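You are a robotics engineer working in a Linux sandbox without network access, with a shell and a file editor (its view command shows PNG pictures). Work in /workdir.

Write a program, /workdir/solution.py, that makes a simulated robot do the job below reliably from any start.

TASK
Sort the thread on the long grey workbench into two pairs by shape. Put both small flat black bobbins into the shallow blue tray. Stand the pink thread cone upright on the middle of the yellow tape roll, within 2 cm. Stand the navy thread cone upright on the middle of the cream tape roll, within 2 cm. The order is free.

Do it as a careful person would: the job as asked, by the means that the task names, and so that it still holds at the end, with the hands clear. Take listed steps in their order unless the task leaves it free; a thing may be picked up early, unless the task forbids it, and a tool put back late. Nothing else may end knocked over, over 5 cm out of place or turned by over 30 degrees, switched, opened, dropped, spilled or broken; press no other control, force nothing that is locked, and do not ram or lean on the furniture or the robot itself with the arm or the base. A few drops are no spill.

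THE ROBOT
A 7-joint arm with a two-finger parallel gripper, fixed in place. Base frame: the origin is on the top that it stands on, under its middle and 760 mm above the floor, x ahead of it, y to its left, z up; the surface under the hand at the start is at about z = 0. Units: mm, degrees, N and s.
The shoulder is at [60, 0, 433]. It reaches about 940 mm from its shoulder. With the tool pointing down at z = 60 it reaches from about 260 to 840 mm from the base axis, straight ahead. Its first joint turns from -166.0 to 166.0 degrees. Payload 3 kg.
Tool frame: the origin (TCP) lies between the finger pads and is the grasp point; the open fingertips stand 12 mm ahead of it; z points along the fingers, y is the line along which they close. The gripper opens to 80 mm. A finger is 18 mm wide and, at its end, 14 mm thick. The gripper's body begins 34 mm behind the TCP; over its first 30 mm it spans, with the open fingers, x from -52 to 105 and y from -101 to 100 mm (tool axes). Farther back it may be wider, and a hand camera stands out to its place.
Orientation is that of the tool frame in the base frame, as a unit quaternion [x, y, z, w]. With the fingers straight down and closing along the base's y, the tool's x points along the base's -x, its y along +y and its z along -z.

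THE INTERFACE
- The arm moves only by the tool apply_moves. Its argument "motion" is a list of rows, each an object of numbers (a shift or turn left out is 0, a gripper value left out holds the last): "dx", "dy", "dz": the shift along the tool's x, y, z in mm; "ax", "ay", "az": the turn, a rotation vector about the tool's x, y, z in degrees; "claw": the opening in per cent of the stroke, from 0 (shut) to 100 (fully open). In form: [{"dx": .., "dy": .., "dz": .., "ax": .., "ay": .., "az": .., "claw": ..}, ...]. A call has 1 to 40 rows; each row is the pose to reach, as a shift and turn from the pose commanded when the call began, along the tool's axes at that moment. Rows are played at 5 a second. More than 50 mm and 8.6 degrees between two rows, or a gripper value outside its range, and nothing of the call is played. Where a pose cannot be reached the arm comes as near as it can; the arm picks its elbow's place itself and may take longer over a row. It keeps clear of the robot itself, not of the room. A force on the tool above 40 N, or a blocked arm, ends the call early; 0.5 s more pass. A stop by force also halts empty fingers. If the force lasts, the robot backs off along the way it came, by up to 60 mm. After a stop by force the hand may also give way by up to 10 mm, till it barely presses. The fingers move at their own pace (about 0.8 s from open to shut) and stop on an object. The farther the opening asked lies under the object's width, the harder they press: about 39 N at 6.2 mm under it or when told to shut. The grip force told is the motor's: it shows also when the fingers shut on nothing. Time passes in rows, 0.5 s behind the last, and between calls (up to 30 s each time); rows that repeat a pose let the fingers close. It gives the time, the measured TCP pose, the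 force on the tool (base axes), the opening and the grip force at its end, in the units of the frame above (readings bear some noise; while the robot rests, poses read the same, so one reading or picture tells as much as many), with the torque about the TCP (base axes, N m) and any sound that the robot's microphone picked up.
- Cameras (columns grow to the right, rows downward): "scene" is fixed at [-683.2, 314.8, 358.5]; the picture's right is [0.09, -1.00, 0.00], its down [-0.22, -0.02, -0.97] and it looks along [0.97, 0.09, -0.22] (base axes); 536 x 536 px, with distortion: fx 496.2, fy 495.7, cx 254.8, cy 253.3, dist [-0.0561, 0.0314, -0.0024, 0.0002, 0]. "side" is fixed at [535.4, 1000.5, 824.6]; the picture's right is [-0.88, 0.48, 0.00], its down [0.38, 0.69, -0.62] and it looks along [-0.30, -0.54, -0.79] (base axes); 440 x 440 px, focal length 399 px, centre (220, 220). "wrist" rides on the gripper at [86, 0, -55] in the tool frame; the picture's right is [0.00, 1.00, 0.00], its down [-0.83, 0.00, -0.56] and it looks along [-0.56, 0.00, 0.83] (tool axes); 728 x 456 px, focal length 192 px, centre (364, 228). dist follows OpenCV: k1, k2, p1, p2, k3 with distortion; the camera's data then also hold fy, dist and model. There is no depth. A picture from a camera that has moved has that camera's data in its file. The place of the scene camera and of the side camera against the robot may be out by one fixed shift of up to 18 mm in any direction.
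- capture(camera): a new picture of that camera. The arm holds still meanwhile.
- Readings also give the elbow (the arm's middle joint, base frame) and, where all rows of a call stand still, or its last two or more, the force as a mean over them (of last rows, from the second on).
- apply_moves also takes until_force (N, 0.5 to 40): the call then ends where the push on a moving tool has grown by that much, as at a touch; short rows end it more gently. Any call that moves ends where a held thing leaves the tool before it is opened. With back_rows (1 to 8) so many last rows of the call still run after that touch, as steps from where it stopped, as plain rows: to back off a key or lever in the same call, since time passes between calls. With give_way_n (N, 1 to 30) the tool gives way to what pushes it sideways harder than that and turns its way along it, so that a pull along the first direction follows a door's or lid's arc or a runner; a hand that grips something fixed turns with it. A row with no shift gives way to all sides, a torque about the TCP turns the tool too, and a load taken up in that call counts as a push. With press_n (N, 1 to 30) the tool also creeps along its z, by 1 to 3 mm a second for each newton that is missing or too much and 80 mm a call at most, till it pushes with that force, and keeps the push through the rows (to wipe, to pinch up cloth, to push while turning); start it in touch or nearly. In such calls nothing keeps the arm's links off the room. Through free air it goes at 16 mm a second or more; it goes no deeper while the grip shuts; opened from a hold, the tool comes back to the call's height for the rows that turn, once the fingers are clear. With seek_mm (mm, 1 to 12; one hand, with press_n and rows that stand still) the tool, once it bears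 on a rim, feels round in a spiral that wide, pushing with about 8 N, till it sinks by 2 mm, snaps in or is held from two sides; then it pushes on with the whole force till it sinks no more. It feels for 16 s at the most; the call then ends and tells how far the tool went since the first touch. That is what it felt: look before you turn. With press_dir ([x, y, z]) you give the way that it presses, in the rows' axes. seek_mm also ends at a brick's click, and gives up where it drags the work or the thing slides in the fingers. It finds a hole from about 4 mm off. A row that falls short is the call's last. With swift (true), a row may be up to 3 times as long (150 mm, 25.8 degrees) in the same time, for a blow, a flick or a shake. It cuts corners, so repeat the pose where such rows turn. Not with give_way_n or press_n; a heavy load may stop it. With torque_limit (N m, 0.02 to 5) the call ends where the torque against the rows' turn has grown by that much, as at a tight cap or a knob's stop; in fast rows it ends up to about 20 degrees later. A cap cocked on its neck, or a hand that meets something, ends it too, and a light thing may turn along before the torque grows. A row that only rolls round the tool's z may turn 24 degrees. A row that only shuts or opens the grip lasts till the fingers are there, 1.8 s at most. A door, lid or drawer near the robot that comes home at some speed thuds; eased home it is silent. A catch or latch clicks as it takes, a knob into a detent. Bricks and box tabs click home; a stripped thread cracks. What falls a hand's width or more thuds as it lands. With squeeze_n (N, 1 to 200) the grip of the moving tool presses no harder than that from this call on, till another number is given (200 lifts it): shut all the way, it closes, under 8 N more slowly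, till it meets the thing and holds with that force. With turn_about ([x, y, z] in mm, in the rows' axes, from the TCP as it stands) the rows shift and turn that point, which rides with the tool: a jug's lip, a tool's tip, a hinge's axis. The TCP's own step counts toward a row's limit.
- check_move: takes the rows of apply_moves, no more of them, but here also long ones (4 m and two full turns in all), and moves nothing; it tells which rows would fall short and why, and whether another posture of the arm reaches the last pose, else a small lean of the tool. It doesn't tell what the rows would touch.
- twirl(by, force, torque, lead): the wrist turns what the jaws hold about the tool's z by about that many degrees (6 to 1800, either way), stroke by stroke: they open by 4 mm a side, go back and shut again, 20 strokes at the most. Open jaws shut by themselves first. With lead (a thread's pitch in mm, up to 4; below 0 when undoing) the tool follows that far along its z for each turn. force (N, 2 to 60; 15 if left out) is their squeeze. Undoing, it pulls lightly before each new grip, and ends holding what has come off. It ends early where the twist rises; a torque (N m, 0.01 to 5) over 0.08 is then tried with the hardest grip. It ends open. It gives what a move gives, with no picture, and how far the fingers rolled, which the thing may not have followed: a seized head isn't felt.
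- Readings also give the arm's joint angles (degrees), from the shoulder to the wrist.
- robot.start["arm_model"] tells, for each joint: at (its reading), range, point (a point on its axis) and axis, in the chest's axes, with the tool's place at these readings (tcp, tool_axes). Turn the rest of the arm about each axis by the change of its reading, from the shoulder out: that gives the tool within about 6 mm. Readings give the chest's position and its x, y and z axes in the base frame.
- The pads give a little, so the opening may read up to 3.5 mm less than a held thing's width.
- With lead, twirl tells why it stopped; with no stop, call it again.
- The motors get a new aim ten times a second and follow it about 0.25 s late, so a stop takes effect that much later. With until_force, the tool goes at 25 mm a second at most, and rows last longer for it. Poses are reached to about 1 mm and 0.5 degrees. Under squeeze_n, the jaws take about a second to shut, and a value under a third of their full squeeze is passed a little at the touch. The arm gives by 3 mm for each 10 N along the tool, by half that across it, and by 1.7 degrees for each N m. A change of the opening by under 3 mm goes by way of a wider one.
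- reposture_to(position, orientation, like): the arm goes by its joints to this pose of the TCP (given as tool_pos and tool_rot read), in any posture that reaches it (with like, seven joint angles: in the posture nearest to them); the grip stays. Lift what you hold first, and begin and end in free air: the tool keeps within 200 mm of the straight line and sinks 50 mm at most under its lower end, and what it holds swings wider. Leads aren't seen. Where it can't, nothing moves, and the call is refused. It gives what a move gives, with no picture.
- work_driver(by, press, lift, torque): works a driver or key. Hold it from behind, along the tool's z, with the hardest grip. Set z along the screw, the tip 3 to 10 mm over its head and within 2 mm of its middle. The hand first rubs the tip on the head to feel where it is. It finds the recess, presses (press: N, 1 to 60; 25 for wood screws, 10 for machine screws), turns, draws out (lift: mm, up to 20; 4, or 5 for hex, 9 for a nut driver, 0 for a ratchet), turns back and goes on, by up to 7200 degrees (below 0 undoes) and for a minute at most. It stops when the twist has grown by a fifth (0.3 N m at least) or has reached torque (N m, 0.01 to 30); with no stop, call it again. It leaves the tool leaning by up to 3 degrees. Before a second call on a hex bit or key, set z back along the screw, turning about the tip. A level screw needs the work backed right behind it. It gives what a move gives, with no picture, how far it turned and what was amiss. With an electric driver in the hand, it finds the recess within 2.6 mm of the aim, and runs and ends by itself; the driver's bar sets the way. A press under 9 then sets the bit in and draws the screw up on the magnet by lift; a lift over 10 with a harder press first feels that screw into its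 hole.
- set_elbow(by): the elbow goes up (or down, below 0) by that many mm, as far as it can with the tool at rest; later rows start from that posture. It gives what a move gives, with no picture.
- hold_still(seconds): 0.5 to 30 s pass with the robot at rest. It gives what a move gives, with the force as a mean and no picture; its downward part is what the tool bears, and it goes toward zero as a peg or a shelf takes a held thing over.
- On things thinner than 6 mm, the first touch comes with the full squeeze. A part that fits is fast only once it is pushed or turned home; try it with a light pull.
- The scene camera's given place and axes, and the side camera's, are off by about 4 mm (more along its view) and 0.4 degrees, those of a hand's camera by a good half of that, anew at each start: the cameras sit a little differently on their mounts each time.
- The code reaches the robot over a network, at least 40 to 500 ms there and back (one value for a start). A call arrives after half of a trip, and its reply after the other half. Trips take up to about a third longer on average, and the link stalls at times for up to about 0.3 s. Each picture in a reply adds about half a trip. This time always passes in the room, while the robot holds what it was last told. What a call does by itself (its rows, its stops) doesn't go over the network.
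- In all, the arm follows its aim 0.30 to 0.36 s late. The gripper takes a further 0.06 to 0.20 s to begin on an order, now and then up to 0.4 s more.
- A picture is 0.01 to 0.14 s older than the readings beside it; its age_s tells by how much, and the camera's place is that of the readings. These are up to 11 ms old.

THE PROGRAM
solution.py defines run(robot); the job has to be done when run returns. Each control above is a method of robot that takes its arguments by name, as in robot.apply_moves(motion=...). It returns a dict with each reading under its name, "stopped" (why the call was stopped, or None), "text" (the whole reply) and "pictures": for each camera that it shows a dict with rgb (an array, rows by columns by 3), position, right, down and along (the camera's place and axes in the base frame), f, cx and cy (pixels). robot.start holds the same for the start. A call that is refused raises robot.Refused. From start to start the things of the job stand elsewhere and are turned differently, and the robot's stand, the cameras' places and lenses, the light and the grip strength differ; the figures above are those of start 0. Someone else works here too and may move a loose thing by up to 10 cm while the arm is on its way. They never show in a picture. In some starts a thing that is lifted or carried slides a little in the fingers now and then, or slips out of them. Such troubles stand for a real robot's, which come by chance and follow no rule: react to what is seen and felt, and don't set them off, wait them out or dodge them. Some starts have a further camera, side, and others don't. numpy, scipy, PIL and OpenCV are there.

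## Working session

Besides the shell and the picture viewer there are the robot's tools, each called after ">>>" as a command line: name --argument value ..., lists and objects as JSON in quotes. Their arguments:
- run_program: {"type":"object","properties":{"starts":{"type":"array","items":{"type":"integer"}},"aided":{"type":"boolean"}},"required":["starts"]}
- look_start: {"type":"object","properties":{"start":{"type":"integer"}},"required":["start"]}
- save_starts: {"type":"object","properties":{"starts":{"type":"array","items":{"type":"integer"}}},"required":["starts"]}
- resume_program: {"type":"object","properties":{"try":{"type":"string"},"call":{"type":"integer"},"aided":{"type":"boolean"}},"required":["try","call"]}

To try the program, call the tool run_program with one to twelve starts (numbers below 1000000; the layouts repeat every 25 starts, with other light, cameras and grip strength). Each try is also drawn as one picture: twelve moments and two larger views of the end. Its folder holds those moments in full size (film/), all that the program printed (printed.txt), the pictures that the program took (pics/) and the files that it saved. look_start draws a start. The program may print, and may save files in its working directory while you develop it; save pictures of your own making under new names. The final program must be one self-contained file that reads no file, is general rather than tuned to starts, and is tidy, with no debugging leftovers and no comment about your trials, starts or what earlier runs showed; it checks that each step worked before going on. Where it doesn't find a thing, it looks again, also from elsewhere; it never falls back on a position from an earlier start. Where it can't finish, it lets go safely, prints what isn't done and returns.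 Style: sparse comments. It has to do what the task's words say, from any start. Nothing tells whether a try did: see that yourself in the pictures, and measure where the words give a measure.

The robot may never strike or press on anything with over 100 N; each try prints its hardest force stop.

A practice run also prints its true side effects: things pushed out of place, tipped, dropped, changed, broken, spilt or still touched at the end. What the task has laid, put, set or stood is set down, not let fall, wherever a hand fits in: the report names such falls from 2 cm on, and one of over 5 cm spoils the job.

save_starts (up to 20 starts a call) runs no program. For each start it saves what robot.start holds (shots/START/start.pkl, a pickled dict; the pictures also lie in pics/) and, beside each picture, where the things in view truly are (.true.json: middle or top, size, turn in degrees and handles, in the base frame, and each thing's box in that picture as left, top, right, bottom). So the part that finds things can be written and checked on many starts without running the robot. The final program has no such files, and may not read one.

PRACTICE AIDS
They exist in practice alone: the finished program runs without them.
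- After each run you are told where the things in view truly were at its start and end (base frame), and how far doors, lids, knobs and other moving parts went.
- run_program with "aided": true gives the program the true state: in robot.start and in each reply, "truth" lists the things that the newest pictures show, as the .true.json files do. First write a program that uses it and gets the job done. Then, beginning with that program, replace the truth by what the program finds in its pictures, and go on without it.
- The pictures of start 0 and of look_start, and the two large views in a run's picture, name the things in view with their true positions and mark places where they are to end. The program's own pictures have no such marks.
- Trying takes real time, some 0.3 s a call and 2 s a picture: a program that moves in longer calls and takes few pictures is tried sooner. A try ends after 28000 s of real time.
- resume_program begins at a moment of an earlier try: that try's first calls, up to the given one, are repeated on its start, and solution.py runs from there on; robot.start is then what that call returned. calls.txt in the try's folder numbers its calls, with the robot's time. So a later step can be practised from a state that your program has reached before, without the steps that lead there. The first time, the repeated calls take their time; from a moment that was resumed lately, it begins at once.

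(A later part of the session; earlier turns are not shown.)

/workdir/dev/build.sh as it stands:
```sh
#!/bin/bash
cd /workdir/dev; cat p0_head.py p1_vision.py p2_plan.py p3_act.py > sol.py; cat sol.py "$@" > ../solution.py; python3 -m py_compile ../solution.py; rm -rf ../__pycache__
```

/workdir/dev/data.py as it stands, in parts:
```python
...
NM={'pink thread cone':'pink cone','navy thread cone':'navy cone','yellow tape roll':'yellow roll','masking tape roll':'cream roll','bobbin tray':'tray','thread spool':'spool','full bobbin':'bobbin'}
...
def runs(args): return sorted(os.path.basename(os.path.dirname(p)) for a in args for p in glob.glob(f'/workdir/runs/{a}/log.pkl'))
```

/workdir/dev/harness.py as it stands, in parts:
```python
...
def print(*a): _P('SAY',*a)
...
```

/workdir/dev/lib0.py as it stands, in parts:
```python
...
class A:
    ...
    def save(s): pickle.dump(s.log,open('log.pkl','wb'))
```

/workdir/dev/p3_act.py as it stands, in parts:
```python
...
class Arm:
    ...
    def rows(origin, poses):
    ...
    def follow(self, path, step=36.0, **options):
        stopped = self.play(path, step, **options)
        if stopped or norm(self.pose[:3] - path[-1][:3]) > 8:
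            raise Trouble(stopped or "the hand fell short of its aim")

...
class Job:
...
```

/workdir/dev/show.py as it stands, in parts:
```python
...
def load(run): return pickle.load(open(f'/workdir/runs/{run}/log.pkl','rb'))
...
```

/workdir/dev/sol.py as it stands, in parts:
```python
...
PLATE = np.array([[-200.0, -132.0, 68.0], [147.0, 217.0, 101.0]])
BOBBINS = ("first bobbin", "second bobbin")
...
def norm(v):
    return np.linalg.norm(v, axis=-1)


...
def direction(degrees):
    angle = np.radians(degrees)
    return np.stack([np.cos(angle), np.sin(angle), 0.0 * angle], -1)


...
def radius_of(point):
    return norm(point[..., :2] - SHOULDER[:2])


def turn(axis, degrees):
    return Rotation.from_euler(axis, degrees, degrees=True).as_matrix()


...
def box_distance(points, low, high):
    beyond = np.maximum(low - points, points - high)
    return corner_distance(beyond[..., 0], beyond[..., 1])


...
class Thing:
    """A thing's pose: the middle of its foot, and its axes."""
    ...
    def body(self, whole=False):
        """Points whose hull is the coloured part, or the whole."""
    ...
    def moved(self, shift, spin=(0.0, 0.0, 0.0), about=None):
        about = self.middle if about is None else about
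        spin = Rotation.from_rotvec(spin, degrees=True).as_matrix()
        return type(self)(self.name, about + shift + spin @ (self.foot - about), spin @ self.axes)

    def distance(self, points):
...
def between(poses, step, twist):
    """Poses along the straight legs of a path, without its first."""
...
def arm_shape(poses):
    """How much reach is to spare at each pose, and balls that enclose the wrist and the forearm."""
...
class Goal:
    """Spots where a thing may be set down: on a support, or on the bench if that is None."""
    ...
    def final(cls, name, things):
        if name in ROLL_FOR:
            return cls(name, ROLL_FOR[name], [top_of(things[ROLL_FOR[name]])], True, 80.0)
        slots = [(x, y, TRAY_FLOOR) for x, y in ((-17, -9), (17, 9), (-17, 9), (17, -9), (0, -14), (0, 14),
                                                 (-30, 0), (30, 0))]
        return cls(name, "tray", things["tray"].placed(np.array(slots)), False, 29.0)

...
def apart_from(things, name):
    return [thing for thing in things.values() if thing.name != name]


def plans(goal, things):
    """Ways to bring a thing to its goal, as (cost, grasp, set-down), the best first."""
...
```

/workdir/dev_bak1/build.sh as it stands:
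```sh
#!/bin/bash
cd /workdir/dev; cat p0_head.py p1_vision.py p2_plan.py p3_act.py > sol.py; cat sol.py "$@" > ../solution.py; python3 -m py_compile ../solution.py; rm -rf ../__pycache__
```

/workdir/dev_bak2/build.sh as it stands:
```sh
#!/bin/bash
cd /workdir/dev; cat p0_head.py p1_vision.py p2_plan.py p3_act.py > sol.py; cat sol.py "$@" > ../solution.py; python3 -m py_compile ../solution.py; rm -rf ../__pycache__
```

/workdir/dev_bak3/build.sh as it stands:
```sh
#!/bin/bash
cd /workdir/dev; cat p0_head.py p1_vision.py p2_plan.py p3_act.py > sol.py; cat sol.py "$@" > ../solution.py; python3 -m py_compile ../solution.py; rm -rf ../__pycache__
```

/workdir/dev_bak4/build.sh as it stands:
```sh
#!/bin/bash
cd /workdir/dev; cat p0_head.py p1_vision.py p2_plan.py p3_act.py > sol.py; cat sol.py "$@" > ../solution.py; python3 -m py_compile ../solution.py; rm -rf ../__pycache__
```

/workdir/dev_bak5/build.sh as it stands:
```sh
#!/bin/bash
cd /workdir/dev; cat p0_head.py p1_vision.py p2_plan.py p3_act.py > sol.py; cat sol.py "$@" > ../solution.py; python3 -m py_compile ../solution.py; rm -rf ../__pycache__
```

```bash
cd /workdir/runs/047_start342; python3 - <<'EOF'
from PIL import Image
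import json
ims=[Image.open(f'pics/{n}.png').convert('RGB') for n in ('024_wrist','026_wrist','029_wrist','034_wrist','053_scene','054_side')]
W=Image.new('RGB',(1456,456*2+540))
for k,i in enumerate(ims): W.paste(i,((k%2)*728,(k//2)*456))
W.save('/workdir/tmp_342.png')
for n in ('024_wrist','026_wrist','029_wrist','034_wrist','053_scene','054_side'):
    print(n, json.load(open(f'pics/{n}.json')))
EOF
cat /workdir/dev/data.py /workdir/dev/harness.py /workdir/dev/common.py; ls /workdir
```

```text
024_wrist {'position': [14.5, 367.5, 188.4], 'right': [0.9655, -0.2602, -0.0034], 'down': [-0.1833, -0.6897, 0.7005], 'along': [-0.1846, -0.6757, -0.7137], 'f': 191.6, 'cx': 364.0, 'cy': 228.0, 'age_s': 0.045}
026_wrist {'position': [13.6, 365.3, 133.4], 'right': [0.9669, -0.2551, 0.0026], 'down': [-0.1843, -0.6913, 0.6987], 'along': [-0.1765, -0.6761, -0.7154], 'f': 191.6, 'cx': 364.0, 'cy': 228.0, 'age_s': 0.026}
029_wrist {'position': [13.0, 366.7, 84.6], 'right': [0.967, -0.2551, 0.0025], 'down': [-0.1841, -0.6911, 0.6989], 'along': [-0.1765, -0.6762, -0.7152], 'f': 191.6, 'cx': 364.0, 'cy': 228.0, 'age_s': 0.053}
034_wrist {'position': [13.8, 365.6, 240.1], 'right': [0.9667, -0.2559, 0.0018], 'down': [-0.1849, -0.6936, 0.6963], 'along': [-0.1769, -0.6734, -0.7178], 'f': 191.6, 'cx': 364.0, 'cy': 228.0, 'age_s': 0.05}
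053_scene {'position': [1013.2, 503.7, 518.2], 'right': [0.0095, 1.0, 0.0], 'down': [0.4244, -0.004, -0.9055], 'along': [-0.9054, 0.0086, -0.4244], 'f': 517.7, 'cx': 254.8, 'cy': 253.3, 'fy': 517.2, 'dist': [-0.0561, 0.0314, -0.0024, 0.0002, 0], 'model': 'radial', 'age_s': 0.09}
054_side {'position': [-190.5, 978.3, 814.9], 'right': [-0.8192, -0.5735, 0.0], 'down': [-0.4221, 0.603, -0.6769], 'along': [0.3882, -0.5545, -0.7361], 'f': 364.1, 'cx': 220.0, 'cy': 220.0, 'age_s': 0.109}
import glob,os
from show import *
from common import truth as truth0
NM={'pink thread cone':'pink cone','navy thread cone':'navy cone','yellow tape roll':'yellow roll','masking tape roll':'cream roll','bobbin tray':'tray','thread spool':'spool','full bobbin':'bobbin'}
def entries(run,dedupe=True):
    L=load(run); k=int(run.split('start')[1])%25; W={}
    for n,c,y in truth0(k):
        n=NM[n]
        if n=='bobbin': n=BOBBINS[BOBBINS[0] in W]
        W[n]=Thing(n,np.r_[c,0],turn('z',y))
    seen=[]; out=[]
    for e in L:
        W=dict(W); tr=[t for t in e['truth'] if t['name'] in NM]
        bs=[t for t in tr if NM[t['name']]=='bobbin']
        perm=min(itertools.permutations(BOBBINS),key=lambda p:sum(norm(W[n].middle-t['centre'])**.5 for n,t in zip(p,bs)))
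        for t in tr:
            n=NM[t['name']]
            if n=='bobbin': n=perm[[id(b) for b in bs].index(id(t))]
            c=np.array(t.get('centre',t.get('top')),float)
            z={'tray':c[2],'spool':c[2],'yellow roll':c[2],'cream roll':c[2]}.get(n,55 if n in ROLL_FOR else 5)
            W[n]=Thing(n,c-z*UP,turn('z',t['yaw'])); W[n].true_tilt=t.get('tilt',0)
        key=np.r_[e['pose'],e['gap']/3,e['cam']=='wrist',len(e['cam'])*30,np.concatenate([W[n].foot for n in sorted(W) if n!='spool'])]
        if dedupe and any(np.abs(key-s).max()<12 for s in seen): continue
        seen.append(key); e['W']=W; e['run']=run
        if e['mount'] is None: e['mount'],e['tint']=L[-1]['mount'],L[-1]['tint']
        out.append(e)
    return out
def tile(items,size=120,cols=12):
    ims=[]
    for v,t,txt in items:
        c=v.project(t.middle); r=max(14,(30 if t.name in BOBBINS else 80)/v.mm_per_pixel(t.middle)); k=size/2/r
        M=np.array([[k,0,size/2-k*c[0]],[0,k,size/2-k*c[1]]])
        im=cv2.warpAffine(v.rgb[...,::-1].astype(np.uint8),M,(size,size),flags=cv2.INTER_CUBIC)
        for pts,s in t.outlines(v.position):
            for p in v.project(outline_points(v,pts)[0])[::3]: cv2.circle(im,tuple(np.round(M@np.r_[p,1]).astype(int).tolist()),0,(0,255,0),-1)
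        for i,x in enumerate(txt.split('\n')): cv2.putText(im,x,(1,10+(size-14)*i),0,.36,(0,255,255),1)
        ims.append(im)
    while len(ims)%cols: ims.append(ims[0]*0)
    cv2.imwrite('/workdir/pics/z.png',np.vstack([np.hstack(ims[i:i+cols]) for i in range(0,len(ims),cols)]))
def runs(args): return sorted(os.path.basename(os.path.dirname(p)) for a in args for p in glob.glob(f'/workdir/runs/{a}/log.pkl'))


# ---- development harness
import time as _time, pickle as _pickle, traceback as _tb
_NM={'pink thread cone':'pink cone','navy thread cone':'navy cone','yellow tape roll':'yellow roll','masking tape roll':'cream roll','bobbin tray':'tray','thread spool':'spool','full bobbin':'bobbin'}
_S={'truth':[],'t':0,'n':0,'log':[],'job':None}
np.set_printoptions(precision=1,suppress=True,linewidth=200)
def _P(*a): open('out.txt','a').write('[%d %.0fs] '%(_S['n'],_S['t'])+' '.join(map(str,a))+'\n')
def _true(name,near=None):
    c=[(np.array(t.get('centre',t.get('top'))),t.get('tilt',0)) for t in _S['truth'] if _NM.get(t['name'],'?') in name]
    return min(c,key=lambda x:0 if near is None else norm(x[0][:2]-near[:2])) if c else None
def _err(t):
    m=t.foot+t.axis*54.6 if t.is_cone else t.middle; x=_true(t.name,m)
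    return '%s%s%s%s'%(t.name[:4],np.round(m).astype(int),'' if t.tilt<.05 else ' tilt%.1f'%t.tilt,'' if x is None else ' e%s'%((m-x[0])[:2])+(' T%d'%x[1] if x[1] else ''))
def _short(t):
    m=t.foot+t.axis*54.6 if t.is_cone else t.middle; x=_true(t.name,m)
    return '%s %.1f'%(t.name[:2],norm((m-x[0])[:2])) if x is not None and norm((m-x[0])[:2])<5 and t.tilt<3 else _err(t)
class _Out(BaseException): pass
class _R:
    def __init__(s,r): s._r=r; s.start=r.start; s.Refused=r.Refused
    def __getattr__(s,k):
        f=getattr(s._r,k)
        def g(**kw):
            _S['n']+=1
            if _S['n']>_S.get('max',420): raise _Out()
            try: r=f(**kw)
            except s.Refused as e: _P('REFUSED',k,e); raise
            _S['truth']=r.get('truth',_S['truth']); _S['t']=r.get('t',_S['t'])
            if k=='check_move' and 'would fall' in r['text']: _P('check',r['text'][:200])
            if k=='reposture_to': _P('reposture',r['joint angles'])
            if r.get('stopped') and 'as was asked' not in r['stopped']: _P('STOP',r['stopped'][:90],r.get('tool_pos'),r.get('wrist_force'),r.get('finger_gap'))
            if k=='capture':
                j=_S['job']; p=dict(r['pictures'][kw['camera']]); p['rgb']=cv2.imencode('.png',p['rgb'])[1]
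                _S['log'].append(dict(n=_S['n'],cam=kw['camera'],pic=p,pose=j.arm.pose,gap=j.arm.gap,truth=_S['truth'],mount=j.mount,tint=j.tint,
                    things={n:(t.foot,t.axes) for n,t in j.things.items()},load=None if j.load is None else (j.load.name,j.load.foot,j.load.axes),
                    stack=[x.name for x in _tb.extract_stack() if x.name not in('g','w')][-5:]))
            return r
        return g
def _wrap(c,n,after):
    f=getattr(c,n)
    def w(s,*a,**k):
        r=f(s,*a,**k); after(s,r,*a); return r
    setattr(c,n,w)
_wrap(Job,'__init__',lambda s,r,*a:_S.update(job=s))
_wrap(Job,'calibrate',lambda s,r,*a:_P('mount',s.mount,'tint',s.tint*100))
_wrap(Job,'survey',lambda s,r:_P('survey',' | '.join(_short(t) for t in s.things.values()),'missing',s.missing(),'open',len(s.open_jobs())))
def _look(s,r,t):
    x=''
    if s.load is not None and s.load.is_cone:
        c=s.carried; x='held '+_err(c)+' gap %.1f'%s.arm.gap
        if t in HOLE:
            x+=' miss %s'%(c.foot-top_of(s.things[t]))
            if _true(c.name) and _true(t): x+=' true %s'%(_true(c.name)[0]-_true(t)[0])[:2]
    _P('  look z%.0f'%s.arm.pose[2],'' if r==SEEN else r.upper(),_err(s.things[t]),x)
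_wrap(Job,'look',_look)
_wrap(Job,'approach',lambda s,r,g:_P('approach',g.name,g.support,r,'' if r is None else 'roll %.0f clear %s'%(r[3]-bearing(r),clearances(r[None],opening_for(s.things[g.name]),apart_from(s.things,g.name)).min().round(1)),np.round(s.arm.joints).astype(int)))
_wrap(Job,'pick',lambda s,r,g:_P('pick',r,s.arm.pose,s.arm.gap))
_wrap(Job,'carry',lambda s,r,g,b:_P('carry',r,'roll %.0f'%(r[3]-bearing(r)),s.arm.gap,np.round(s.arm.joints).astype(int)))
_wrap(Job,'stands_alone',lambda s,r:_P('  alone',r,_err(s.carried)))
_wrap(Job,'sink_to',lambda s,r,e:_P('  sink',r,'dz %.1f'%(s.arm.pose[2]-e[2])))
_wrap(Job,'let_go',lambda s,r:_P('let_go'))
_run=run
def print(*a): _P('SAY',*a)
def run(robot):
    t0=_time.time()
    try:
        r=_R(robot); _S['truth']=robot.start.get('truth',[])
        if 'prelude' in globals(): prelude(r)
        _run(r)
    except _Out: _P('SAY BUDGET')
    except Exception: _P(_tb.format_exc()); raise
    finally:
        _P('real %.0f cpu %.0f'%(_time.time()-t0,_time.process_time())); _pickle.dump(_S['log'],open('log.pkl','wb'))
_wrap(Arm,'trim_height',lambda s,r,h:_P('  trim dz %.1f'%(s.pose[2]-h)))
_wrap(Job,'close_in',lambda s,r,n,g,**k:_P('  closed dz %.1f'%(s.arm.pose[2]-g[2])))
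import pickle,json,glob,os,numpy as np
def start(i): return pickle.load(open(f'/workdir/shots/{i}/start.pkl','rb'))
def truth(i):
    T={}
    for f in glob.glob(f'/workdir/shots/{i}/pics/*.true.json'):
        for t in json.load(open(f))['things']:
            c=t.get('centre',t.get('top')); T[(t['name'],tuple(c[:2]))]=t
    return [(k[0],np.array(k[1]),t['yaw']) for k,t in sorted(T.items())]
def ids(): return sorted(int(x) for x in os.listdir('/workdir/shots'))
import cv2
def proj(p,X):
    d=np.asarray(X,float)-p['position']; z=d@p['along']; x=d@p['right']/z; y=d@p['down']/z
    if p.get('dist') is not None:
        k1,k2,p1,p2,k3=p['dist']; r2=x*x+y*y; g=1+k1*r2+k2*r2**2+k3*r2**3
        x,y=x*g+2*p1*x*y+p2*(r2+2*x*x),y*g+p1*(r2+2*y*y)+2*p2*x*y
    uv=np.stack([p['f']*x+p['cx'],p.get('fy',p['f'])*y+p['cy']],-1)-0.5
    uv[z<=1]=-1e4
    return uv
def ortho(p,x0,x1,y0,y1,z,s):
    xs=np.arange(x0,x1,s); ys=np.arange(y1,y0,-s)
    X,Y=np.meshgrid(xs,ys); uv=proj(p,np.stack([X,Y,X*0+z],-1)).astype(np.float32)
    return cv2.remap(np.ascontiguousarray(p['rgb'][:,:,::-1]),uv[...,0],uv[...,1],cv2.INTER_LINEAR)
dev
dev_bak1
dev_bak2
dev_bak3
dev_bak4
dev_bak5
final_v1.py
final_v2.py
final_v3.py
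pics
runs
shots
solution.py
start0
tmp_342.png
```

View /workdir/tmp_342.png

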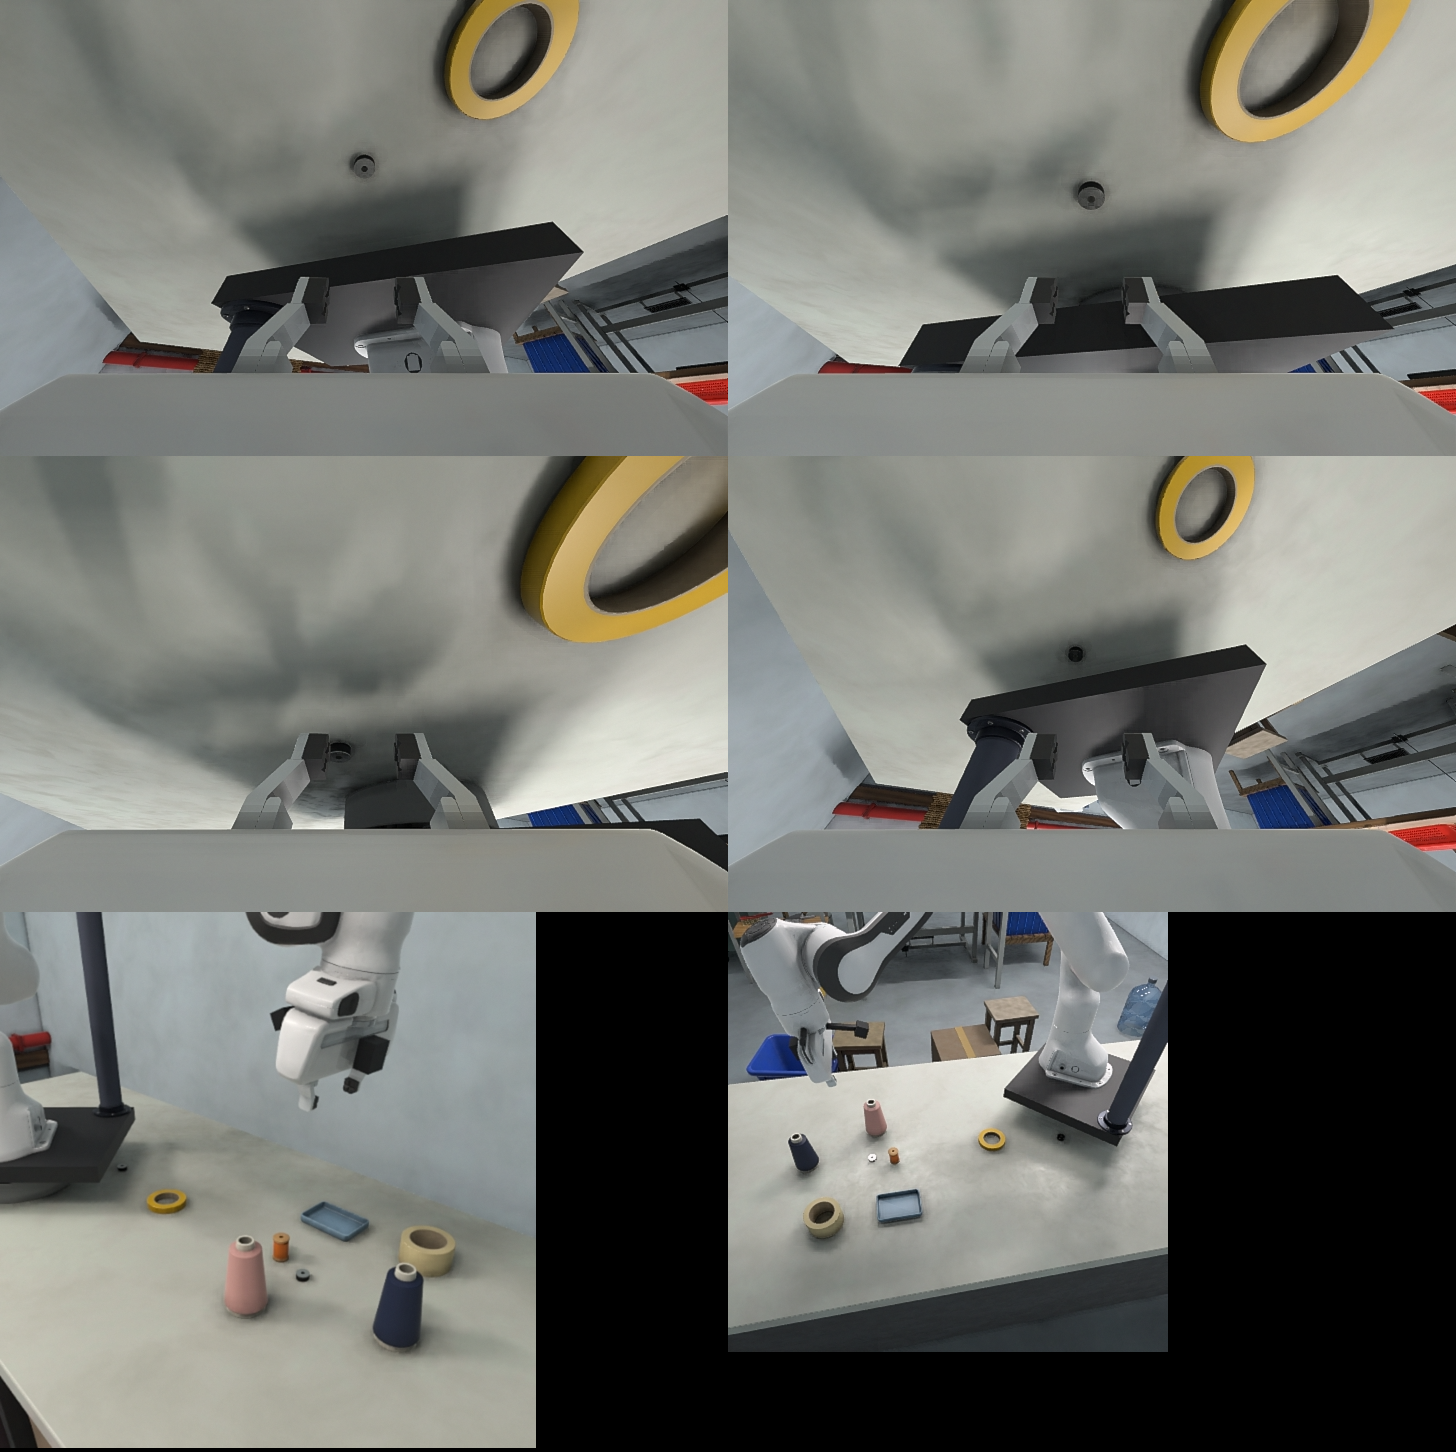

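```bash
cd /workdir/dev; rm ../tmp_342.png; cat t_when.py; echo ----; cat t_map.py; echo ----; cat x_moved.py; echo ----; cat x_drop.py; echo ---; cat show.py; cat sm.py; nproc
```

```text
from data import *
for run in runs(sys.argv[2:]):
    last=None
    for e in load(run):
        for t in e['truth']:
            if sys.argv[1] in t['name']:
                c=np.array(t.get('centre',t.get('top')))
                if last is not None and norm(c-last[0])>8: print(run,'between',last[1],e['n'],last[0],c,t['yaw'],last[2],e['pose'],e['stack'][-3:])
                last=c,e['n'],e['pose']
----
from data import *
ims=[];size=190
for spec in sys.argv[1:]:
    run,n,nm=spec.split(','); L=load(runs([run])[-1]); e=min((e for e in L if e['cam']=='wrist'),key=lambda e:abs(e['n']-int(n))); v=view(e,L)
    T=things(next((x for x in L if x['n']>e['n'] and any(k.startswith(nm) for k in x['things'])),None) or [x for x in L if any(k.startswith(nm) for k in x['things'])][-1]); k=[k for k in T if k.startswith(nm)][0]; t=T[k]; o=apart_from(T,k)
    t2,sc,seen=settle(t,[v],o)
    px=np.clip(v.project(t.body()),0,[728,456]); c=(px.min(0)+px.max(0))/2; r=(px.max(0)-px.min(0)).max()*(1.1 if k in BOBBINS else .65); s=size/2/r
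    M=np.array([[s,0,size/2-s*c[0]],[0,s,size/2-s*c[1]]])
    im=cv2.warpAffine(np.clip(v.rgb[...,::-1]*1.3,0,255).astype(np.uint8),M,(size,size),flags=cv2.INTER_CUBIC)
    m=cv2.warpAffine(v.hidden(t2,o),M,(size,size),flags=0)
    im2=im.copy() if k in BOBBINS else cv2.cvtColor(cv2.warpAffine((v.maps[k]*255).astype(np.uint8),M,(size,size)),8)
    im2[m>0]=im2[m>0]*.6+[0,0,100]
    cv2.polylines(im2,[cv2.convexHull((v.project(t2.body())*s+M[:,2]).astype(np.int32))],True,(0,255,0))
    cv2.putText(im,'%s,%d %.2f/%.2f'%(run[-2:],e['n'],sc,seen),(2,12),0,.45,(0,255,255)); ims.append(np.vstack([im,im2]))
while len(ims)>8 and len(ims)%8: ims.append(ims[0]*0)
cv2.imwrite('/workdir/pics/z.png',np.vstack([np.hstack(ims[i:i+8]) for i in range(0,len(ims),8)]))
----
_done=set()
def _fake(s,r,g):
    if not r or s.load is None: return
    sup=ROLL_FOR.get(s.load.name,'tray')
    if sup in _done: return
    _done.add(sup); rng=np.random.default_rng(int(abs(s.arm.pose[0])*10))
    for _ in range(200):
        d=rng.uniform(30,100)*direction(rng.uniform(0,360)); t=s.things[sup].moved(d)
        if min(o.distance(t.body()).min() for o in apart_from(s.things,sup)+[s.carried])>15 and 380<radius_of(t.foot)<800:
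            t.doubt=s.things[sup].doubt; s.things[sup]=t; _P('SAY fake',sup,d); return
_wrap(Job,'pick',_fake)
----
_done=set()
_travel=Job.travel
def _tr(s,path):
    if s.load is None or s.load.name in _done or len(path)<2 or s.load.name=="pink cone": return _travel(s,path)
    _done.add(s.load.name); rng=np.random.default_rng(int(abs(s.arm.pose[0])*10))
    poses=between([s.arm.pose]+path,4.0,7.0); d=norm(poses[:,:2]-poses[-1,:2])
    lim=rng.uniform(5,70) if s.load.is_cone else rng.uniform(20,55)
    k=np.argmax(d<lim)
    s.arm.follow(list(poses[:k:4])+[poses[k]],20.0)
    _P('SAY inject drop',s.load.name,'%.0f'%lim)
    s.arm.set_gap(80 if s.load.is_cone else 36); s.arm.wait(1.0); s.load=None
    raise Trouble('injected')
Job.travel=_tr
_S['max']=600
---
import sys,pickle
from sol import *
np.set_printoptions(precision=1,suppress=True,linewidth=200)
def load(run): return pickle.load(open(f'/workdir/runs/{run}/log.pkl','rb'))
def view(e,L=None):
    p=dict(e['pic']); p['rgb']=cv2.imdecode(p['rgb'],1)
    v=View(p,(e['pose'][:3],tool_axes(e['pose']),e['gap']) if e['cam']=='wrist' else None)
    m,t=(e['mount'],e['tint']) if e['mount'] is not None or L is None else (L[-1]['mount'],L[-1]['tint'])
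    if e['cam']=='wrist' and m is not None: v.position+=v.hand[1]@m; v.classify(t)
    else: v.classify(bench_tint([v]))
    return v
def things(e):
    T={n:Thing(n,*x) for n,x in e['things'].items()}
    if e['load']: T[e['load'][0]]=in_room(Thing(*e['load']),e['pose'])
    return T
def draw(v,T,k=2,crop=None):
    im=cv2.resize(v.rgb[...,::-1].astype(np.uint8),None,fx=k,fy=k,interpolation=cv2.INTER_CUBIC)
    for t in T:
        if (t.middle-v.position)@v.axes[2]<20: continue
        for pts,s in t.outlines(v.position):
            for p in v.project(outline_points(v,pts)[0]): cv2.circle(im,tuple(np.round((p+.5)*k-.5).astype(int).tolist()),1,(0,255,0) if s>0 else (0,0,255),-1)
    return im if crop is None else im[crop[1]*k:crop[3]*k,crop[0]*k:crop[2]*k]
if __name__=='__main__':
    L=load(sys.argv[1]); ns=list(map(int,sys.argv[2].split(','))); k=int(sys.argv[3]) if len(sys.argv)>3 else 1
    crop=tuple(map(int,sys.argv[4].split(','))) if len(sys.argv)>4 else None
    ims=[]
    for i,e in enumerate(L):
        if e['n'] in ns:
            nx=dict(L[min(i+1,len(L)-1)]); nx['pose']=e['pose']
            same=(nx['load'] is None)==(e['load'] is None)
            print(e['n'],e['stack'],e['pose']); ims.append(draw(view(e,L),things(nx if same else e).values(),k,crop))
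    w=max(1,1500//ims[0].shape[1])
    while len(ims)%w and len(ims)>w: ims.append(ims[0]*0)
    cv2.imwrite('/workdir/pics/z.png',np.vstack([np.hstack(ims[i:i+w]) for i in range(0,len(ims),w)]))
import sys,glob,re
for a in sys.argv[1:]:
  for f in sorted(glob.glob(f'/workdir/runs/{a}*/out.txt'),key=lambda f:int(re.search(r'start(\d+)',f)[1])):
    L=open(f).read().split('\n'); print('==',f.split('/')[-2],L[-2],'approaches',sum(' approach ' in l for l in L),'carries',sum('] carry' in l for l in L),'sinks',sum(' sink ' in l for l in L),'seatlooks',sum('crea' in l and 'held' in l for l in L))
    for i,l in enumerate(L):
        if 'SAY Done' in l: continue
        if any(k in l for k in ('SAY','STOP','GONE','REFUSED','False','Error','None')): print('  ',l[:170])
        elif 'survey' in l and ('[ ' in l[12:] or 'e[' in l or "missing []" not in l): print('  ',l[:260])
        elif 'alone' in l and 'navy' in l: print('     ',L[i-1][L[i-1].find('held')+22:],'|',l[l.find('navy')+17:])
        elif ' look ' in l:
            m=re.search(r' e\[ *([-\d.]+) +([-\d.]+) *\]',l)
            if m and max(abs(float(m[1])),abs(float(m[2])))>3: print('  ',l[:170])
2
```

```bash
cd /workdir/dev; cat > t_jump.py <<'EOF'
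from data import *
seen=set(); starts=set()
for run in runs(['0*']):
    try: L=load(run)
    except Exception: continue
    if not L or not any(e.get('truth') for e in L) or len(L)<20: continue
    s=int(run.split('start')[1]); starts.add(s)
    first={}; held=set()
    for e in L:
        if e.get('load'): held.add(e['load'][0][-6:])
        if e['pose'][2]<20: held.add('bobbin')
        for t in e['truth']:
            if t['name'] not in NM: continue
            n=NM[t['name']]; c=np.array(t.get('centre',t.get('top')))
            olds=[x for m,x,y in truth0(s%25) if NM[m]==n]
            if not olds: continue
            o=min(olds,key=lambda x:norm(x-c[:2]))
            if norm(o-c[:2])>15 and n[-6:] not in held and (s,n) not in seen:
                seen.add((s,n)); print(run,e['n'],n,o,c,'d %.0f'%norm(o-c[:2]),'hand',e['pose'][:3],'load',e['load'] and e['load'][0])
print(len(starts))
EOF
python3 t_jump.py
```

```text
Traceback (most recent call last):
  File "/workdir/dev/t_jump.py", line 6, in <module>
    if not L or not any(e.get('truth') for e in L) or len(L)<20: continue
                    ~~~^^^^^^^^^^^^^^^^^^^^^^^^^^^
  File "/workdir/dev/t_jump.py", line 6, in <genexpr>
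    if not L or not any(e.get('truth') for e in L) or len(L)<20: continue
                        ^^^^^
AttributeError: 'tuple' object has no attribute 'get'
```

```bash
cd /workdir/dev; cat > t_feas.py <<'EOF'
from data import *
rng=np.random.default_rng(0)
def world(k):
    W={}
    for n,c,y in truth0(k):
        n=NM[n]
        if n=='bobbin': n=BOBBINS[BOBBINS[0] in W]
        W[n]=Thing(n,np.r_[c,0],turn('z',y))
    return W
if __name__=='__main__':
  tot=collections.Counter(); bad=collections.Counter()
  for k in range(25):
    W=world(k)
    for n in W:
        if n=='spool': continue
        kind=n.split()[-1]
        for _ in range(24):
            t=W[n].moved(rng.uniform(50,100)*direction(rng.uniform(0,360)))
            if min(o.distance(t.body()).min() for o in apart_from(W,n))<5: continue
            dp=box_distance(t.foot[:2],*PLATE[:,:2])
            if t.is_cone and dp<27: continue
            tot[kind]+=1
            if dp>90 and radius_of(t.foot)<800: continue
            V={**W,n:t}; job={'tray':BOBBINS[0],'yellow roll':'pink cone','cream roll':'navy cone'}.get(n,n)
            V={m:x for m,x in V.items() if m==job or not x.is_cone}
            if not plans(Goal.final(job,V),V):
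                bad[kind,dp<90]+=1; print(k,n,t.foot,'plate %.0f radius %.0f'%(dp,radius_of(t.foot)),flush=True)
  print(tot,bad)
EOF
time python3 t_feas.py | tail -70
```

```text
13 navy cone [ 680.3 -708.4    0. ] plate 785 radius 942
13 navy cone [ 698.8 -672.8    0. ] plate 773 radius 928
13 navy cone [ 663.9 -673.9    0. ] plate 749 radius 905
13 navy cone [ 693.9 -681.5    0. ] plate 775 radius 931
13 navy cone [ 627.8 -725.6    0. ] plate 764 radius 921
13 navy cone [ 630.8 -720.6    0. ] plate 762 radius 919
13 navy cone [ 570.7 -742.3    0. ] plate 743 radius 901
13 navy cone [ 619.4 -727.1    0. ] plate 760 radius 917
13 yellow roll [171.7  41.2   0. ] plate 25 radius 119
13 yellow roll [177.2 -34.2   0. ] plate 30 radius 122
13 yellow roll [156.8 -23.9   0. ] plate 10 radius 100
13 yellow roll [168.3 -29.2   0. ] plate 21 radius 112
15 navy cone [955.7 173.7   0. ] plate 809 radius 912
15 navy cone [934.7 262.7   0. ] plate 789 radius 913
15 navy cone [921.8 270.8   0. ] plate 777 radius 903
15 navy cone [985.  202.9   0. ] plate 838 radius 947
15 navy cone [977.4 238.4   0. ] plate 831 radius 948
15 navy cone [946.6 220.5   0. ] plate 800 radius 914
16 cream roll [  54.1 -129.2    0. ] plate -3 radius 129
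16 pink cone [ 557.4 -741.3    0. ] plate 735 radius 893
16 pink cone [ 479.  -798.2    0. ] plate 744 radius 901
16 pink cone [ 498.3 -812.4    0. ] plate 766 radius 923
16 pink cone [ 443.9 -798.1    0. ] plate 729 radius 886
16 pink cone [ 486.5 -800.6    0. ] plate 750 radius 907
16 pink cone [ 477.4 -777.6    0. ] plate 725 radius 883
16 pink cone [ 517.8 -762.7    0. ] plate 732 radius 890
17 first bobbin [-87.  229.6   0. ] plate 13 radius 273
17 first bobbin [-25.7 230.1   0. ] plate 13 radius 246
17 first bobbin [-52.6 190.9   0. ] plate -26 radius 222
17 first bobbin [ 13.6 210.4   0. ] plate -7 radius 215
17 first bobbin [  2.8 199.2   0. ] plate -18 radius 207
17 cream roll [377.8 859.2   0. ] plate 682 radius 916
17 cream roll [346.2 873.9   0. ] plate 686 radius 920
17 cream roll [382.6 846.3   0. ] plate 672 radius 906
17 cream roll [359.8 870.7   0. ] plate 687 radius 921
17 cream roll [305.7 871.3   0. ] plate 673 radius 905
17 navy cone [536.4 743.3   0. ] plate 655 radius 883
17 navy cone [500.8 771.5   0. ] plate 658 radius 889
17 navy cone [572.6 719.9   0. ] plate 659 radius 884
17 navy cone [456.1 793.6   0. ] plate 654 radius 887
18 first bobbin [158.6  48.9   0. ] plate 12 radius 110
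18 first bobbin [140.3 169.5   0. ] plate -7 radius 188
18 first bobbin [142.5  76.7   0. ] plate -4 radius 113
18 first bobbin [148.6  99.2   0. ] plate 2 radius 133
19 cream roll [740.  613.4   0. ] plate 713 radius 916
19 cream roll [753.4 570.8   0. ] plate 702 radius 898
19 cream roll [738.2 624.2   0. ] plate 718 radius 922
19 cream roll [673.1 673.6   0. ] plate 697 radius 911
19 cream roll [755.  589.4   0. ] plate 713 radius 911
19 cream roll [732.1 589.    0. ] plate 693 radius 894
19 cream roll [684.4 653.6   0. ] plate 692 radius 904
19 cream roll [706.6 648.8   0. ] plate 707 radius 916
19 cream roll [680.3 647.8   0. ] plate 686 radius 897
19 cream roll [731.8 604.5   0. ] plate 702 radius 904
21 second bobbin [908.1 -15.7   0. ] plate 761 radius 848
21 second bobbin [913.7  48.5   0. ] plate 767 radius 855
21 second bobbin [917.5  22.8   0. ] plate 771 radius 858
21 second bobbin [909.6  57.1   0. ] plate 763 radius 851
22 first bobbin [164.6 -18.1   0. ] plate 18 radius 106
22 yellow roll [ 977.  -113.6    0. ] plate 830 radius 924
22 yellow roll [1000.2 -122.5    0. ] plate 853 radius 948
22 yellow roll [986.9 -90.9   0. ] plate 840 radius 931
22 yellow roll [1011.4  -29.7    0. ] plate 864 radius 952
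22 yellow roll [977.  -36.2   0. ] plate 830 radius 918
22 yellow roll [ 996.6 -108.9    0. ] plate 850 radius 943
22 yellow roll [990.2 -81.8   0. ] plate 843 radius 934
22 yellow roll [995.4 -25.4   0. ] plate 848 radius 936
22 yellow roll [1013.   -69.6    0. ] plate 866 radius 956
22 yellow roll [ 995.8 -154.     0. ] plate 849 radius 948
Counter({'roll': 1116, 'bobbin': 1078, 'cone': 1046, 'tray': 554}) Counter({('cone', np.False_): 93, ('roll', np.False_): 70, ('bobbin', np.False_): 12, ('bobbin', np.True_): 10, ('tray', np.False_): 7, ('roll', np.True_): 6})
real	1m3.792s
user	0m59.435s
sys	0m4.522s
```

```bash
cd /workdir/dev; sed -i "s/if not L or not any/if not L or not isinstance(L[0],dict) or 'load' not in L[0] or not any/; s/'d %.0f'%norm(o-c\[:2\])/'d %.0f r %.0f>%.0f'%(norm(o-c[:2]),radius_of(o),radius_of(c))/" t_jump.py; python3 t_jump.py
```

```text
009_start17 23 bobbin [ -8. 278.] [-38. 191.   5.] d 92 r 286>215 hand [ -7.2 277.4  44.4] load None
015_start13 31 bobbin [ 447. -598.] [ 504. -635.    5.] d 68 r 712>775 hand [ 447.3 -598.3   42.9] load None
018_start17 56 pink cone [417. 494.] [302. 433.  55.] d 130 r 609>496 hand [274.9 337.2 359.9] load None
018_start19 34 bobbin [285. 105.] [342. 168.   5.] d 85 r 248>328 hand [286.6 106.7  45.2] load None
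018_start2 22 bobbin [556. 446.] [508. 494.   5.] d 68 r 667>667 hand [556.9 446.8  44.1] load None
018_start22 50 pink cone [681. 142.] [605. 123.  55.] d 78 r 637>559 hand [681.2 142.1 138. ] load None
018_start23 19 navy cone [347. 179.] [364. 132.  55.] d 50 r 338>331 hand [346.  180.8 135.9] load None
018_start30 35 bobbin [306. 234.] [392. 479.   5.] d 260 r 340>583 hand [419.9 180.1 362. ] load None
019_start36 74 pink cone [ 767. -181.] [ 766. -228.   33.] d 47 r 730>742 hand [ 278.7 -334.1  359.5] load None
019_start39 22 bobbin [719. 119.] [685.  41.   5.] d 85 r 670>626 hand [718.6 119.2  42.7] load None
020_start41 34 bobbin [ 243. -642.] [ 242. -624.    5.] d 18 r 668>650 hand [ 153.5 -386.2  358.2] load None
020_start43 34 bobbin [223. 117.] [251.  94.   5.] d 36 r 201>213 hand [ 375.8 -246.9  359.7] load None
020_start43 69 pink cone [ 366. -129.] [ 430. -124.   55.] d 64 r 332>390 hand [ 366.3 -130.5  150.3] load None
021_start36 6 bobbin [ 445. -222.] [ 501. -423.    9.] d 209 r 444>611 hand [ 391.2 -225.4  360.5] load None
021_start36 104 navy cone [ 421. -123.] [ 402. -135.   55.] d 22 r 381>368 hand [ 277.9 -335.2  360.8] load None
022_start47 43 bobbin [255. -57.] [413. -74.  10.] d 159 r 203>361 hand [ 434.7 -139.8  359.8] load None
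022_start47 138 pink cone [681. 142.] [868. -34.  55.] d 257 r 637>809 hand [ 408.5 -197.   359.8] load None
022_start47 348 navy cone [ 316. -198.] [ 285. -193.   24.] d 31 r 324>296 hand [ 434.6 -140.6  360.5] load None
022_start48 30 pink cone [565. 340.] [651. 306.  55.] d 92 r 609>666 hand [448.4  88.  360. ] load None
022_start48 51 yellow roll [745. 360.] [782. 382.   7.] d 43 r 774>817 hand [743.9 359.8 114.7] load pink cone
022_start48 137 bobbin [427. 214.] [657.  95.  14.] d 259 r 425>605 hand [456.   44.3 361.2] load None
022_start49 44 bobbin [479. 313.] [504. 219.   9.] d 97 r 523>495 hand [427.3 157.4 358.4] load None
022_start49 68 pink cone [453. 443.] [660. 487.  69.] d 212 r 592>773 hand [432.7 148.6 361.4] load None
022_start49 179 navy cone [303. 285.] [309. 271.  55.] d 15 r 375>368 hand [453.3  72.9 361.1] load None
022_start51 35 bobbin [571. 361.] [450. 508.   5.] d 190 r 626>640 hand [429.3 158.6 358.7] load None
022_start51 134 pink cone [588. 250.] [282. 395.  68.] d 339 r 584>453 hand [365.1 261.9 359.7] load None
022_start51 158 navy cone [632. 609.] [683. 253.  24.] d 360 r 836>672 hand [354.9 271.5 357.7] load None
022_start52 22 bobbin [325.  35.] [382.  67.   5.] d 65 r 267>329 hand [326.1  36.   43.1] load None
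022_start52 86 pink cone [526. 223.] [425. 245.  24.] d 103 r 517>440 hand [415.8 183.  360.1] load None
022_start52 146 navy cone [649. 369.] [645. 577.  24.] d 208 r 695>822 hand [415.8 182.  359.4] load None
022_start53 22 bobbin [483. 171.] [570. 164.   5.] d 87 r 456>536 hand [483.4 172.2  43.3] load None
022_start53 157 pink cone [621.  58.] [225. 243.  24.] d 437 r 564>294 hand [452.1  77.4 359.9] load None
022_start53 249 navy cone [929.   6.] [753. 187.  24.] d 252 r 869>718 hand [449.8  90.4 360.5] load None
022_start57 22 bobbin [251. 400.] [267. 319.   5.] d 83 r 443>380 hand [250.8 401.   42.6] load None
022_start57 102 pink cone [339. 103.] [331. 315.  55.] d 212 r 297>416 hand [451.1  89.4 358.5] load None
022_start57 102 yellow roll [344. 351.] [346. 382.   7.] d 31 r 452>477 hand [451.1  89.4 358.5] load None
022_start58 35 bobbin [580.  20.] [452. -43.  21.] d 143 r 520>394 hand [459.2 -29.8 359.5] load None
022_start58 103 pink cone [785. 138.] [805.  50.  24.] d 90 r 738>747 hand [457.6  44.  360.3] load None
026_start58 105 yellow roll [826. -85.] [ 862. -134.    7.] d 61 r 771>813 hand [826.4 -84.6 114.4] load pink cone
029_start59 36 bobbin [600. 324.] [711. 235.   5.] d 142 r 630>692 hand [449.1  97.6 360.6] load None
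029_start59 112 navy cone [431. 203.] [703.  47.  24.] d 314 r 423>645 hand [450.1  84.4 359.3] load None
029_start60 36 bobbin [338. 426.] [452. 219.   9.] d 236 r 509>449 hand [435.2 144.8 359.9] load None
029_start60 198 navy cone [274. 117.] [348.  27. 100.] d 117 r 244>289 hand [447.9  98.7 359.9] load None
029_start61 36 bobbin [ 445. -222.] [ 522. -431.    9.] d 223 r 444>632 hand [ 341.5 -280.   360.2] load None
029_start61 101 navy cone [ 421. -123.] [ 239. -238.   24.] d 215 r 381>298 hand [ 341.3 -283.8  360.2] load None
029_start62 34 pink cone [325. 266.] [313. 178.  55.] d 89 r 375>309 hand [457.7  41.3 360.3] load None
029_start62 63 bobbin [239. 294.] [267. 293.   5.] d 28 r 344>359 hand [456.3  42.3 360.8] load None
029_start64 36 bobbin [349. 175.] [411. 257.   9.] d 103 r 338>435 hand [443.5 113.1 360.4] load None
029_start64 122 navy cone [745. 222.] [559. 557.  24.] d 383 r 720>748 hand [427.8 156.  360.3] load None
029_start65 35 bobbin [634.  62.] [576. 336.   5.] d 280 r 577>616 hand [450.9  73.8 359.7] load None
029_start65 143 pink cone [213. 220.] [268. 293.  24.] d 91 r 268>359 hand [434.2 144.7 361.7] load None
029_start65 212 navy cone [893. 208.] [656. 257.  24.] d 242 r 859>649 hand [427.9 157.2 359.9] load None
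029_start66 36 bobbin [ 243. -642.] [ 223. -564.    5.] d 81 r 668>587 hand [ 154.4 -387.   361.7] load None
029_start66 211 navy cone [ 262. -344.] [ -76. -172.   55.] d 379 r 399>219 hand [  70.1 -401.5  360.4] load None
029_start68 22 bobbin [223. 117.] [259.  57.   5.] d 70 r 201>207 hand [224.1 117.9  45.4] load None
029_start68 110 navy cone [ 684. -466.] [812. -52.  24.] d 433 r 779>754 hand [ 420.9 -168.8  360.6] load None
030_start57 39 navy cone [592. 282.] [551. 309.  55.] d 49 r 602>580 hand [682.2 412.4 147.8] load None
031_start59 61 pink cone [551. 484.] [625. 422.  24.] d 97 r 689>705 hand [448.5  94.  360.5] load None
031_start62 230 navy cone [906.  59.] [878.  88.  55.] d 40 r 848>823 hand [445.1 108.  359.9] load None
031_start64 65 yellow roll [170. 289.] [149. 309.   7.] d 29 r 309>322 hand [170.3 289.5 135.8] load pink cone
031_start66 145 pink cone [ 494. -716.] [ 468. -639.   24.] d 81 r 837>758 hand [  86.9 -399.7  360.4] load None
031_start68 48 pink cone [ 366. -129.] [ 389. -216.   55.] d 90 r 332>394 hand [ 364.8 -129.7  146.8] load None
034_start303 81 pink cone [621.  58.] [552.  14.  55.] d 82 r 564>492 hand [453.2  75.3 360.5] load None
034_start305 34 bobbin [306. 234.] [287. 340.   5.] d 108 r 340>409 hand [417.7 180.8 360.9] load None
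034_start306 60 pink cone [300. 797.] [250. 774.  55.] d 55 r 832>797 hand [301.8 797.6 151.4] load None
034_start309 34 bobbin [600. 324.] [598. 364.   5.] d 40 r 630>650 hand [447.4  94.9 360.7] load None
035_start306 109 navy cone [146. 308.] [185. 310.  55.] d 39 r 320>334 hand [357.7 265.3 361.7] load None
035_start310 34 bobbin [338. 426.] [420. 449.   5.] d 85 r 509>576 hand [436.1 141.6 360.1] load None
045_start2056 21 bobbin [268. 216.] [200. 248.   5.] d 75 r 300>285 hand [270.5 216.2  45.1] load None
045_start2101 33 bobbin [571. 361.] [506. 438.   5.] d 101 r 626>625 hand [426.9 159.2 359.3] load None
045_start2101 88 pink cone [588. 250.] [495. 249.  55.] d 93 r 584>501 hand [589.  250.4 150.2] load None
045_start2138 22 bobbin [ 447. -598.] [ 494. -662.    5.] d 79 r 712>792 hand [ 446.9 -598.3   43.6] load None
045_start2148 68 pink cone [565. 340.] [512. 380.  55.] d 66 r 609>591 hand [565.  339.3 149.9] load None
67
```

```bash
cd /workdir/dev; cat > x_probe.py <<'EOF'


def run(robot):
    np.set_printoptions(precision=1,suppress=True,linewidth=200)
    job=Job(robot); arm=job.arm
    job.things={'yellow roll':Thing('yellow roll',[111,334,0])}
    arm.follow([np.r_[-30,380,220,arm.pose[3],0,0], np.r_[-51,380,220,90,0,-10.0]])
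    print(arm.pose,arm.joints)
    for h in (90,100):
      for tilt in (-30,-40,-45,-50):
        z=12.2*np.cos(np.radians(tilt))+9*abs(np.sin(np.radians(tilt)))+1.3
        path=[np.r_[-51,300,100,h,0,tilt],np.r_[-51,290,z,h,0,tilt]]
        poses=between([arm.pose]+path,40,12); n=len(poses)
        ys=np.arange(280,170,-4.0)
        poses=np.vstack([poses]+[np.r_[-51,y,z,h,0,tilt] for y in ys])
        print(h,tilt,'rows before',n,'spare',arm_shape(poses[n::5])[0],robot.check_move(motion=arm.rows(arm.pose,poses))['text'][:700])
EOF
./build.sh x_probe.py
```

```text
(no output)
```

>>> resume_program --try "047_start342" --call 27 --aided true

```text
start 342: the program ran to its end; ended at 62 s after 10 calls; force stops 0; side effects: none; picture: runs/048_start342/film.png
truly, at the start (base frame, mm): full bobbin middle [-8.0, 278.0, 5.0], turned -168.0 degrees; bobbin tray top [190.0, 658.0, 2.0], turned 45.0 degrees; full bobbin middle [351.0, 584.0, 5.0], turned 20.0 degrees; pink thread cone middle [417.0, 494.0, 55.0], turned 168.0 degrees; yellow tape roll middle [111.0, 334.0, 7.0], turned -168.0 degrees; navy thread cone middle [485.0, 699.0, 55.0], turned -60.0 degrees; masking tape roll middle [311.0, 793.0, 23.0], turned 45.0 degrees; thread spool middle [296.0, 552.0, 22.0], turned 45.0 degrees
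truly, at the end (base frame, mm): full bobbin middle [-51.0, 209.0, 5.0], turned -171.0 degrees; bobbin tray top [190.0, 658.0, 2.0], turned 45.0 degrees; full bobbin middle [351.0, 584.0, 5.0], turned 20.0 degrees; pink thread cone middle [417.0, 494.0, 55.0], turned 168.0 degrees; yellow tape roll middle [111.0, 334.0, 7.0], turned -168.0 degrees; navy thread cone middle [485.0, 699.0, 55.0], turned -60.0 degrees; masking tape roll middle [311.0, 793.0, 23.0], turned 45.0 degrees; bobbin tray middle [190.0, 658.0, 8.0], turned 45.0 degrees; thread spool middle [296.0, 552.0, 22.0], turned 45.0 degrees
.6, 3.0, 23.6, 150.6, 2.8, 36.1, 12.9]
90 -30 rows before 7 spare [109.2 103.9  98.3  92.7  86.8  80.6] would fall short: row 26, 27, 28, 29, 30, 31, 32, 33, 34, 35 (row 26: the arm would meet the robot's body; short by 4.0 mm and 0.0 degrees; no clear posture reaches the last pose from here)
90 -40 rows before 7 spare [137.2 131.9 126.6 121.1 115.4 109.6] would fall short: row 29, 30, 31, 32, 33, 34, 35 (row 29: the arm would meet the robot's body; short by 4.0 mm and 0.0 degrees; no clear posture reaches the last pose from here; it does with the tool turned by [-30.0, 0.0, 0.0] degrees about the base axes)
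90 -45 rows before 7 spare [150.6 145.4 140.  134.6 129.  123.3] would fall short: row 31, 32, 33, 34, 35 (row 31: the arm would meet the robot's body; short by 6.0 mm and 0.0 degrees; no clear posture reaches the last pose from here; it does with the tool turned by [-30.0, 0.0, 0.0] degrees about the base axes)
90 -50 rows before 7 spare [163.8 158.5 153.2 147.7 142.2 136.5] would fall short: row 32, 33, 34, 35 (row 32: the arm would meet the robot's body; short by 4.0 mm and 0.0 degrees; no clear posture reaches the last pose from here; it does with the tool turned by [-15.0, 0.0, 0.0] degrees about the base axes)
100 -30 rows before 7 spare [111.9 106.8 101.4  96.   90.3  84.5] would fall short: row 23, 24, 25, 26, 27, 28, 29, 30, 31, 32, 33, 34, 35 (row 23: the arm would meet the robot's body; short by 3.0 mm and 0.0 degrees; no clear posture reaches the last pose from here)
100 -40 rows before 7 spare [140.3 135.2 130.  124.7 119.3 113.7] would fall short: row 26, 27, 28, 29, 30, 31, 32, 33, 34, 35 (row 26: the arm would meet the robot's body; short by 6.0 mm and 0.0 degrees; no clear posture reaches the last pose from here; it does with the tool turned by [-30.0, -5.0, 0.0] degrees about the base axes)
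100 -45 rows before 7 spare [153.9 148.8 143.6 138.4 133.  127.5] would fall short: row 27, 28, 29, 30, 31, 32, 33, 34, 35 (row 27: the arm would meet the robot's body; short by 3.0 mm and 0.0 degrees; no clear posture reaches the last pose from here; it does with the tool turned by [-30.0, -5.0, 0.0] degrees about the base axes)
100 -50 rows before 7 spare [167.2 162.1 156.9 151.7 146.3 140.9] would fall short: row 29, 30, 31, 32, 33, 34, 35 (row 29: the arm would meet the robot's body; short by 4.0 mm and 0.0 degrees; no clear posture reaches the last pose from here; it does with the tool turned by [-30.0, -5.0, 0.0] degrees about the base axes)
```

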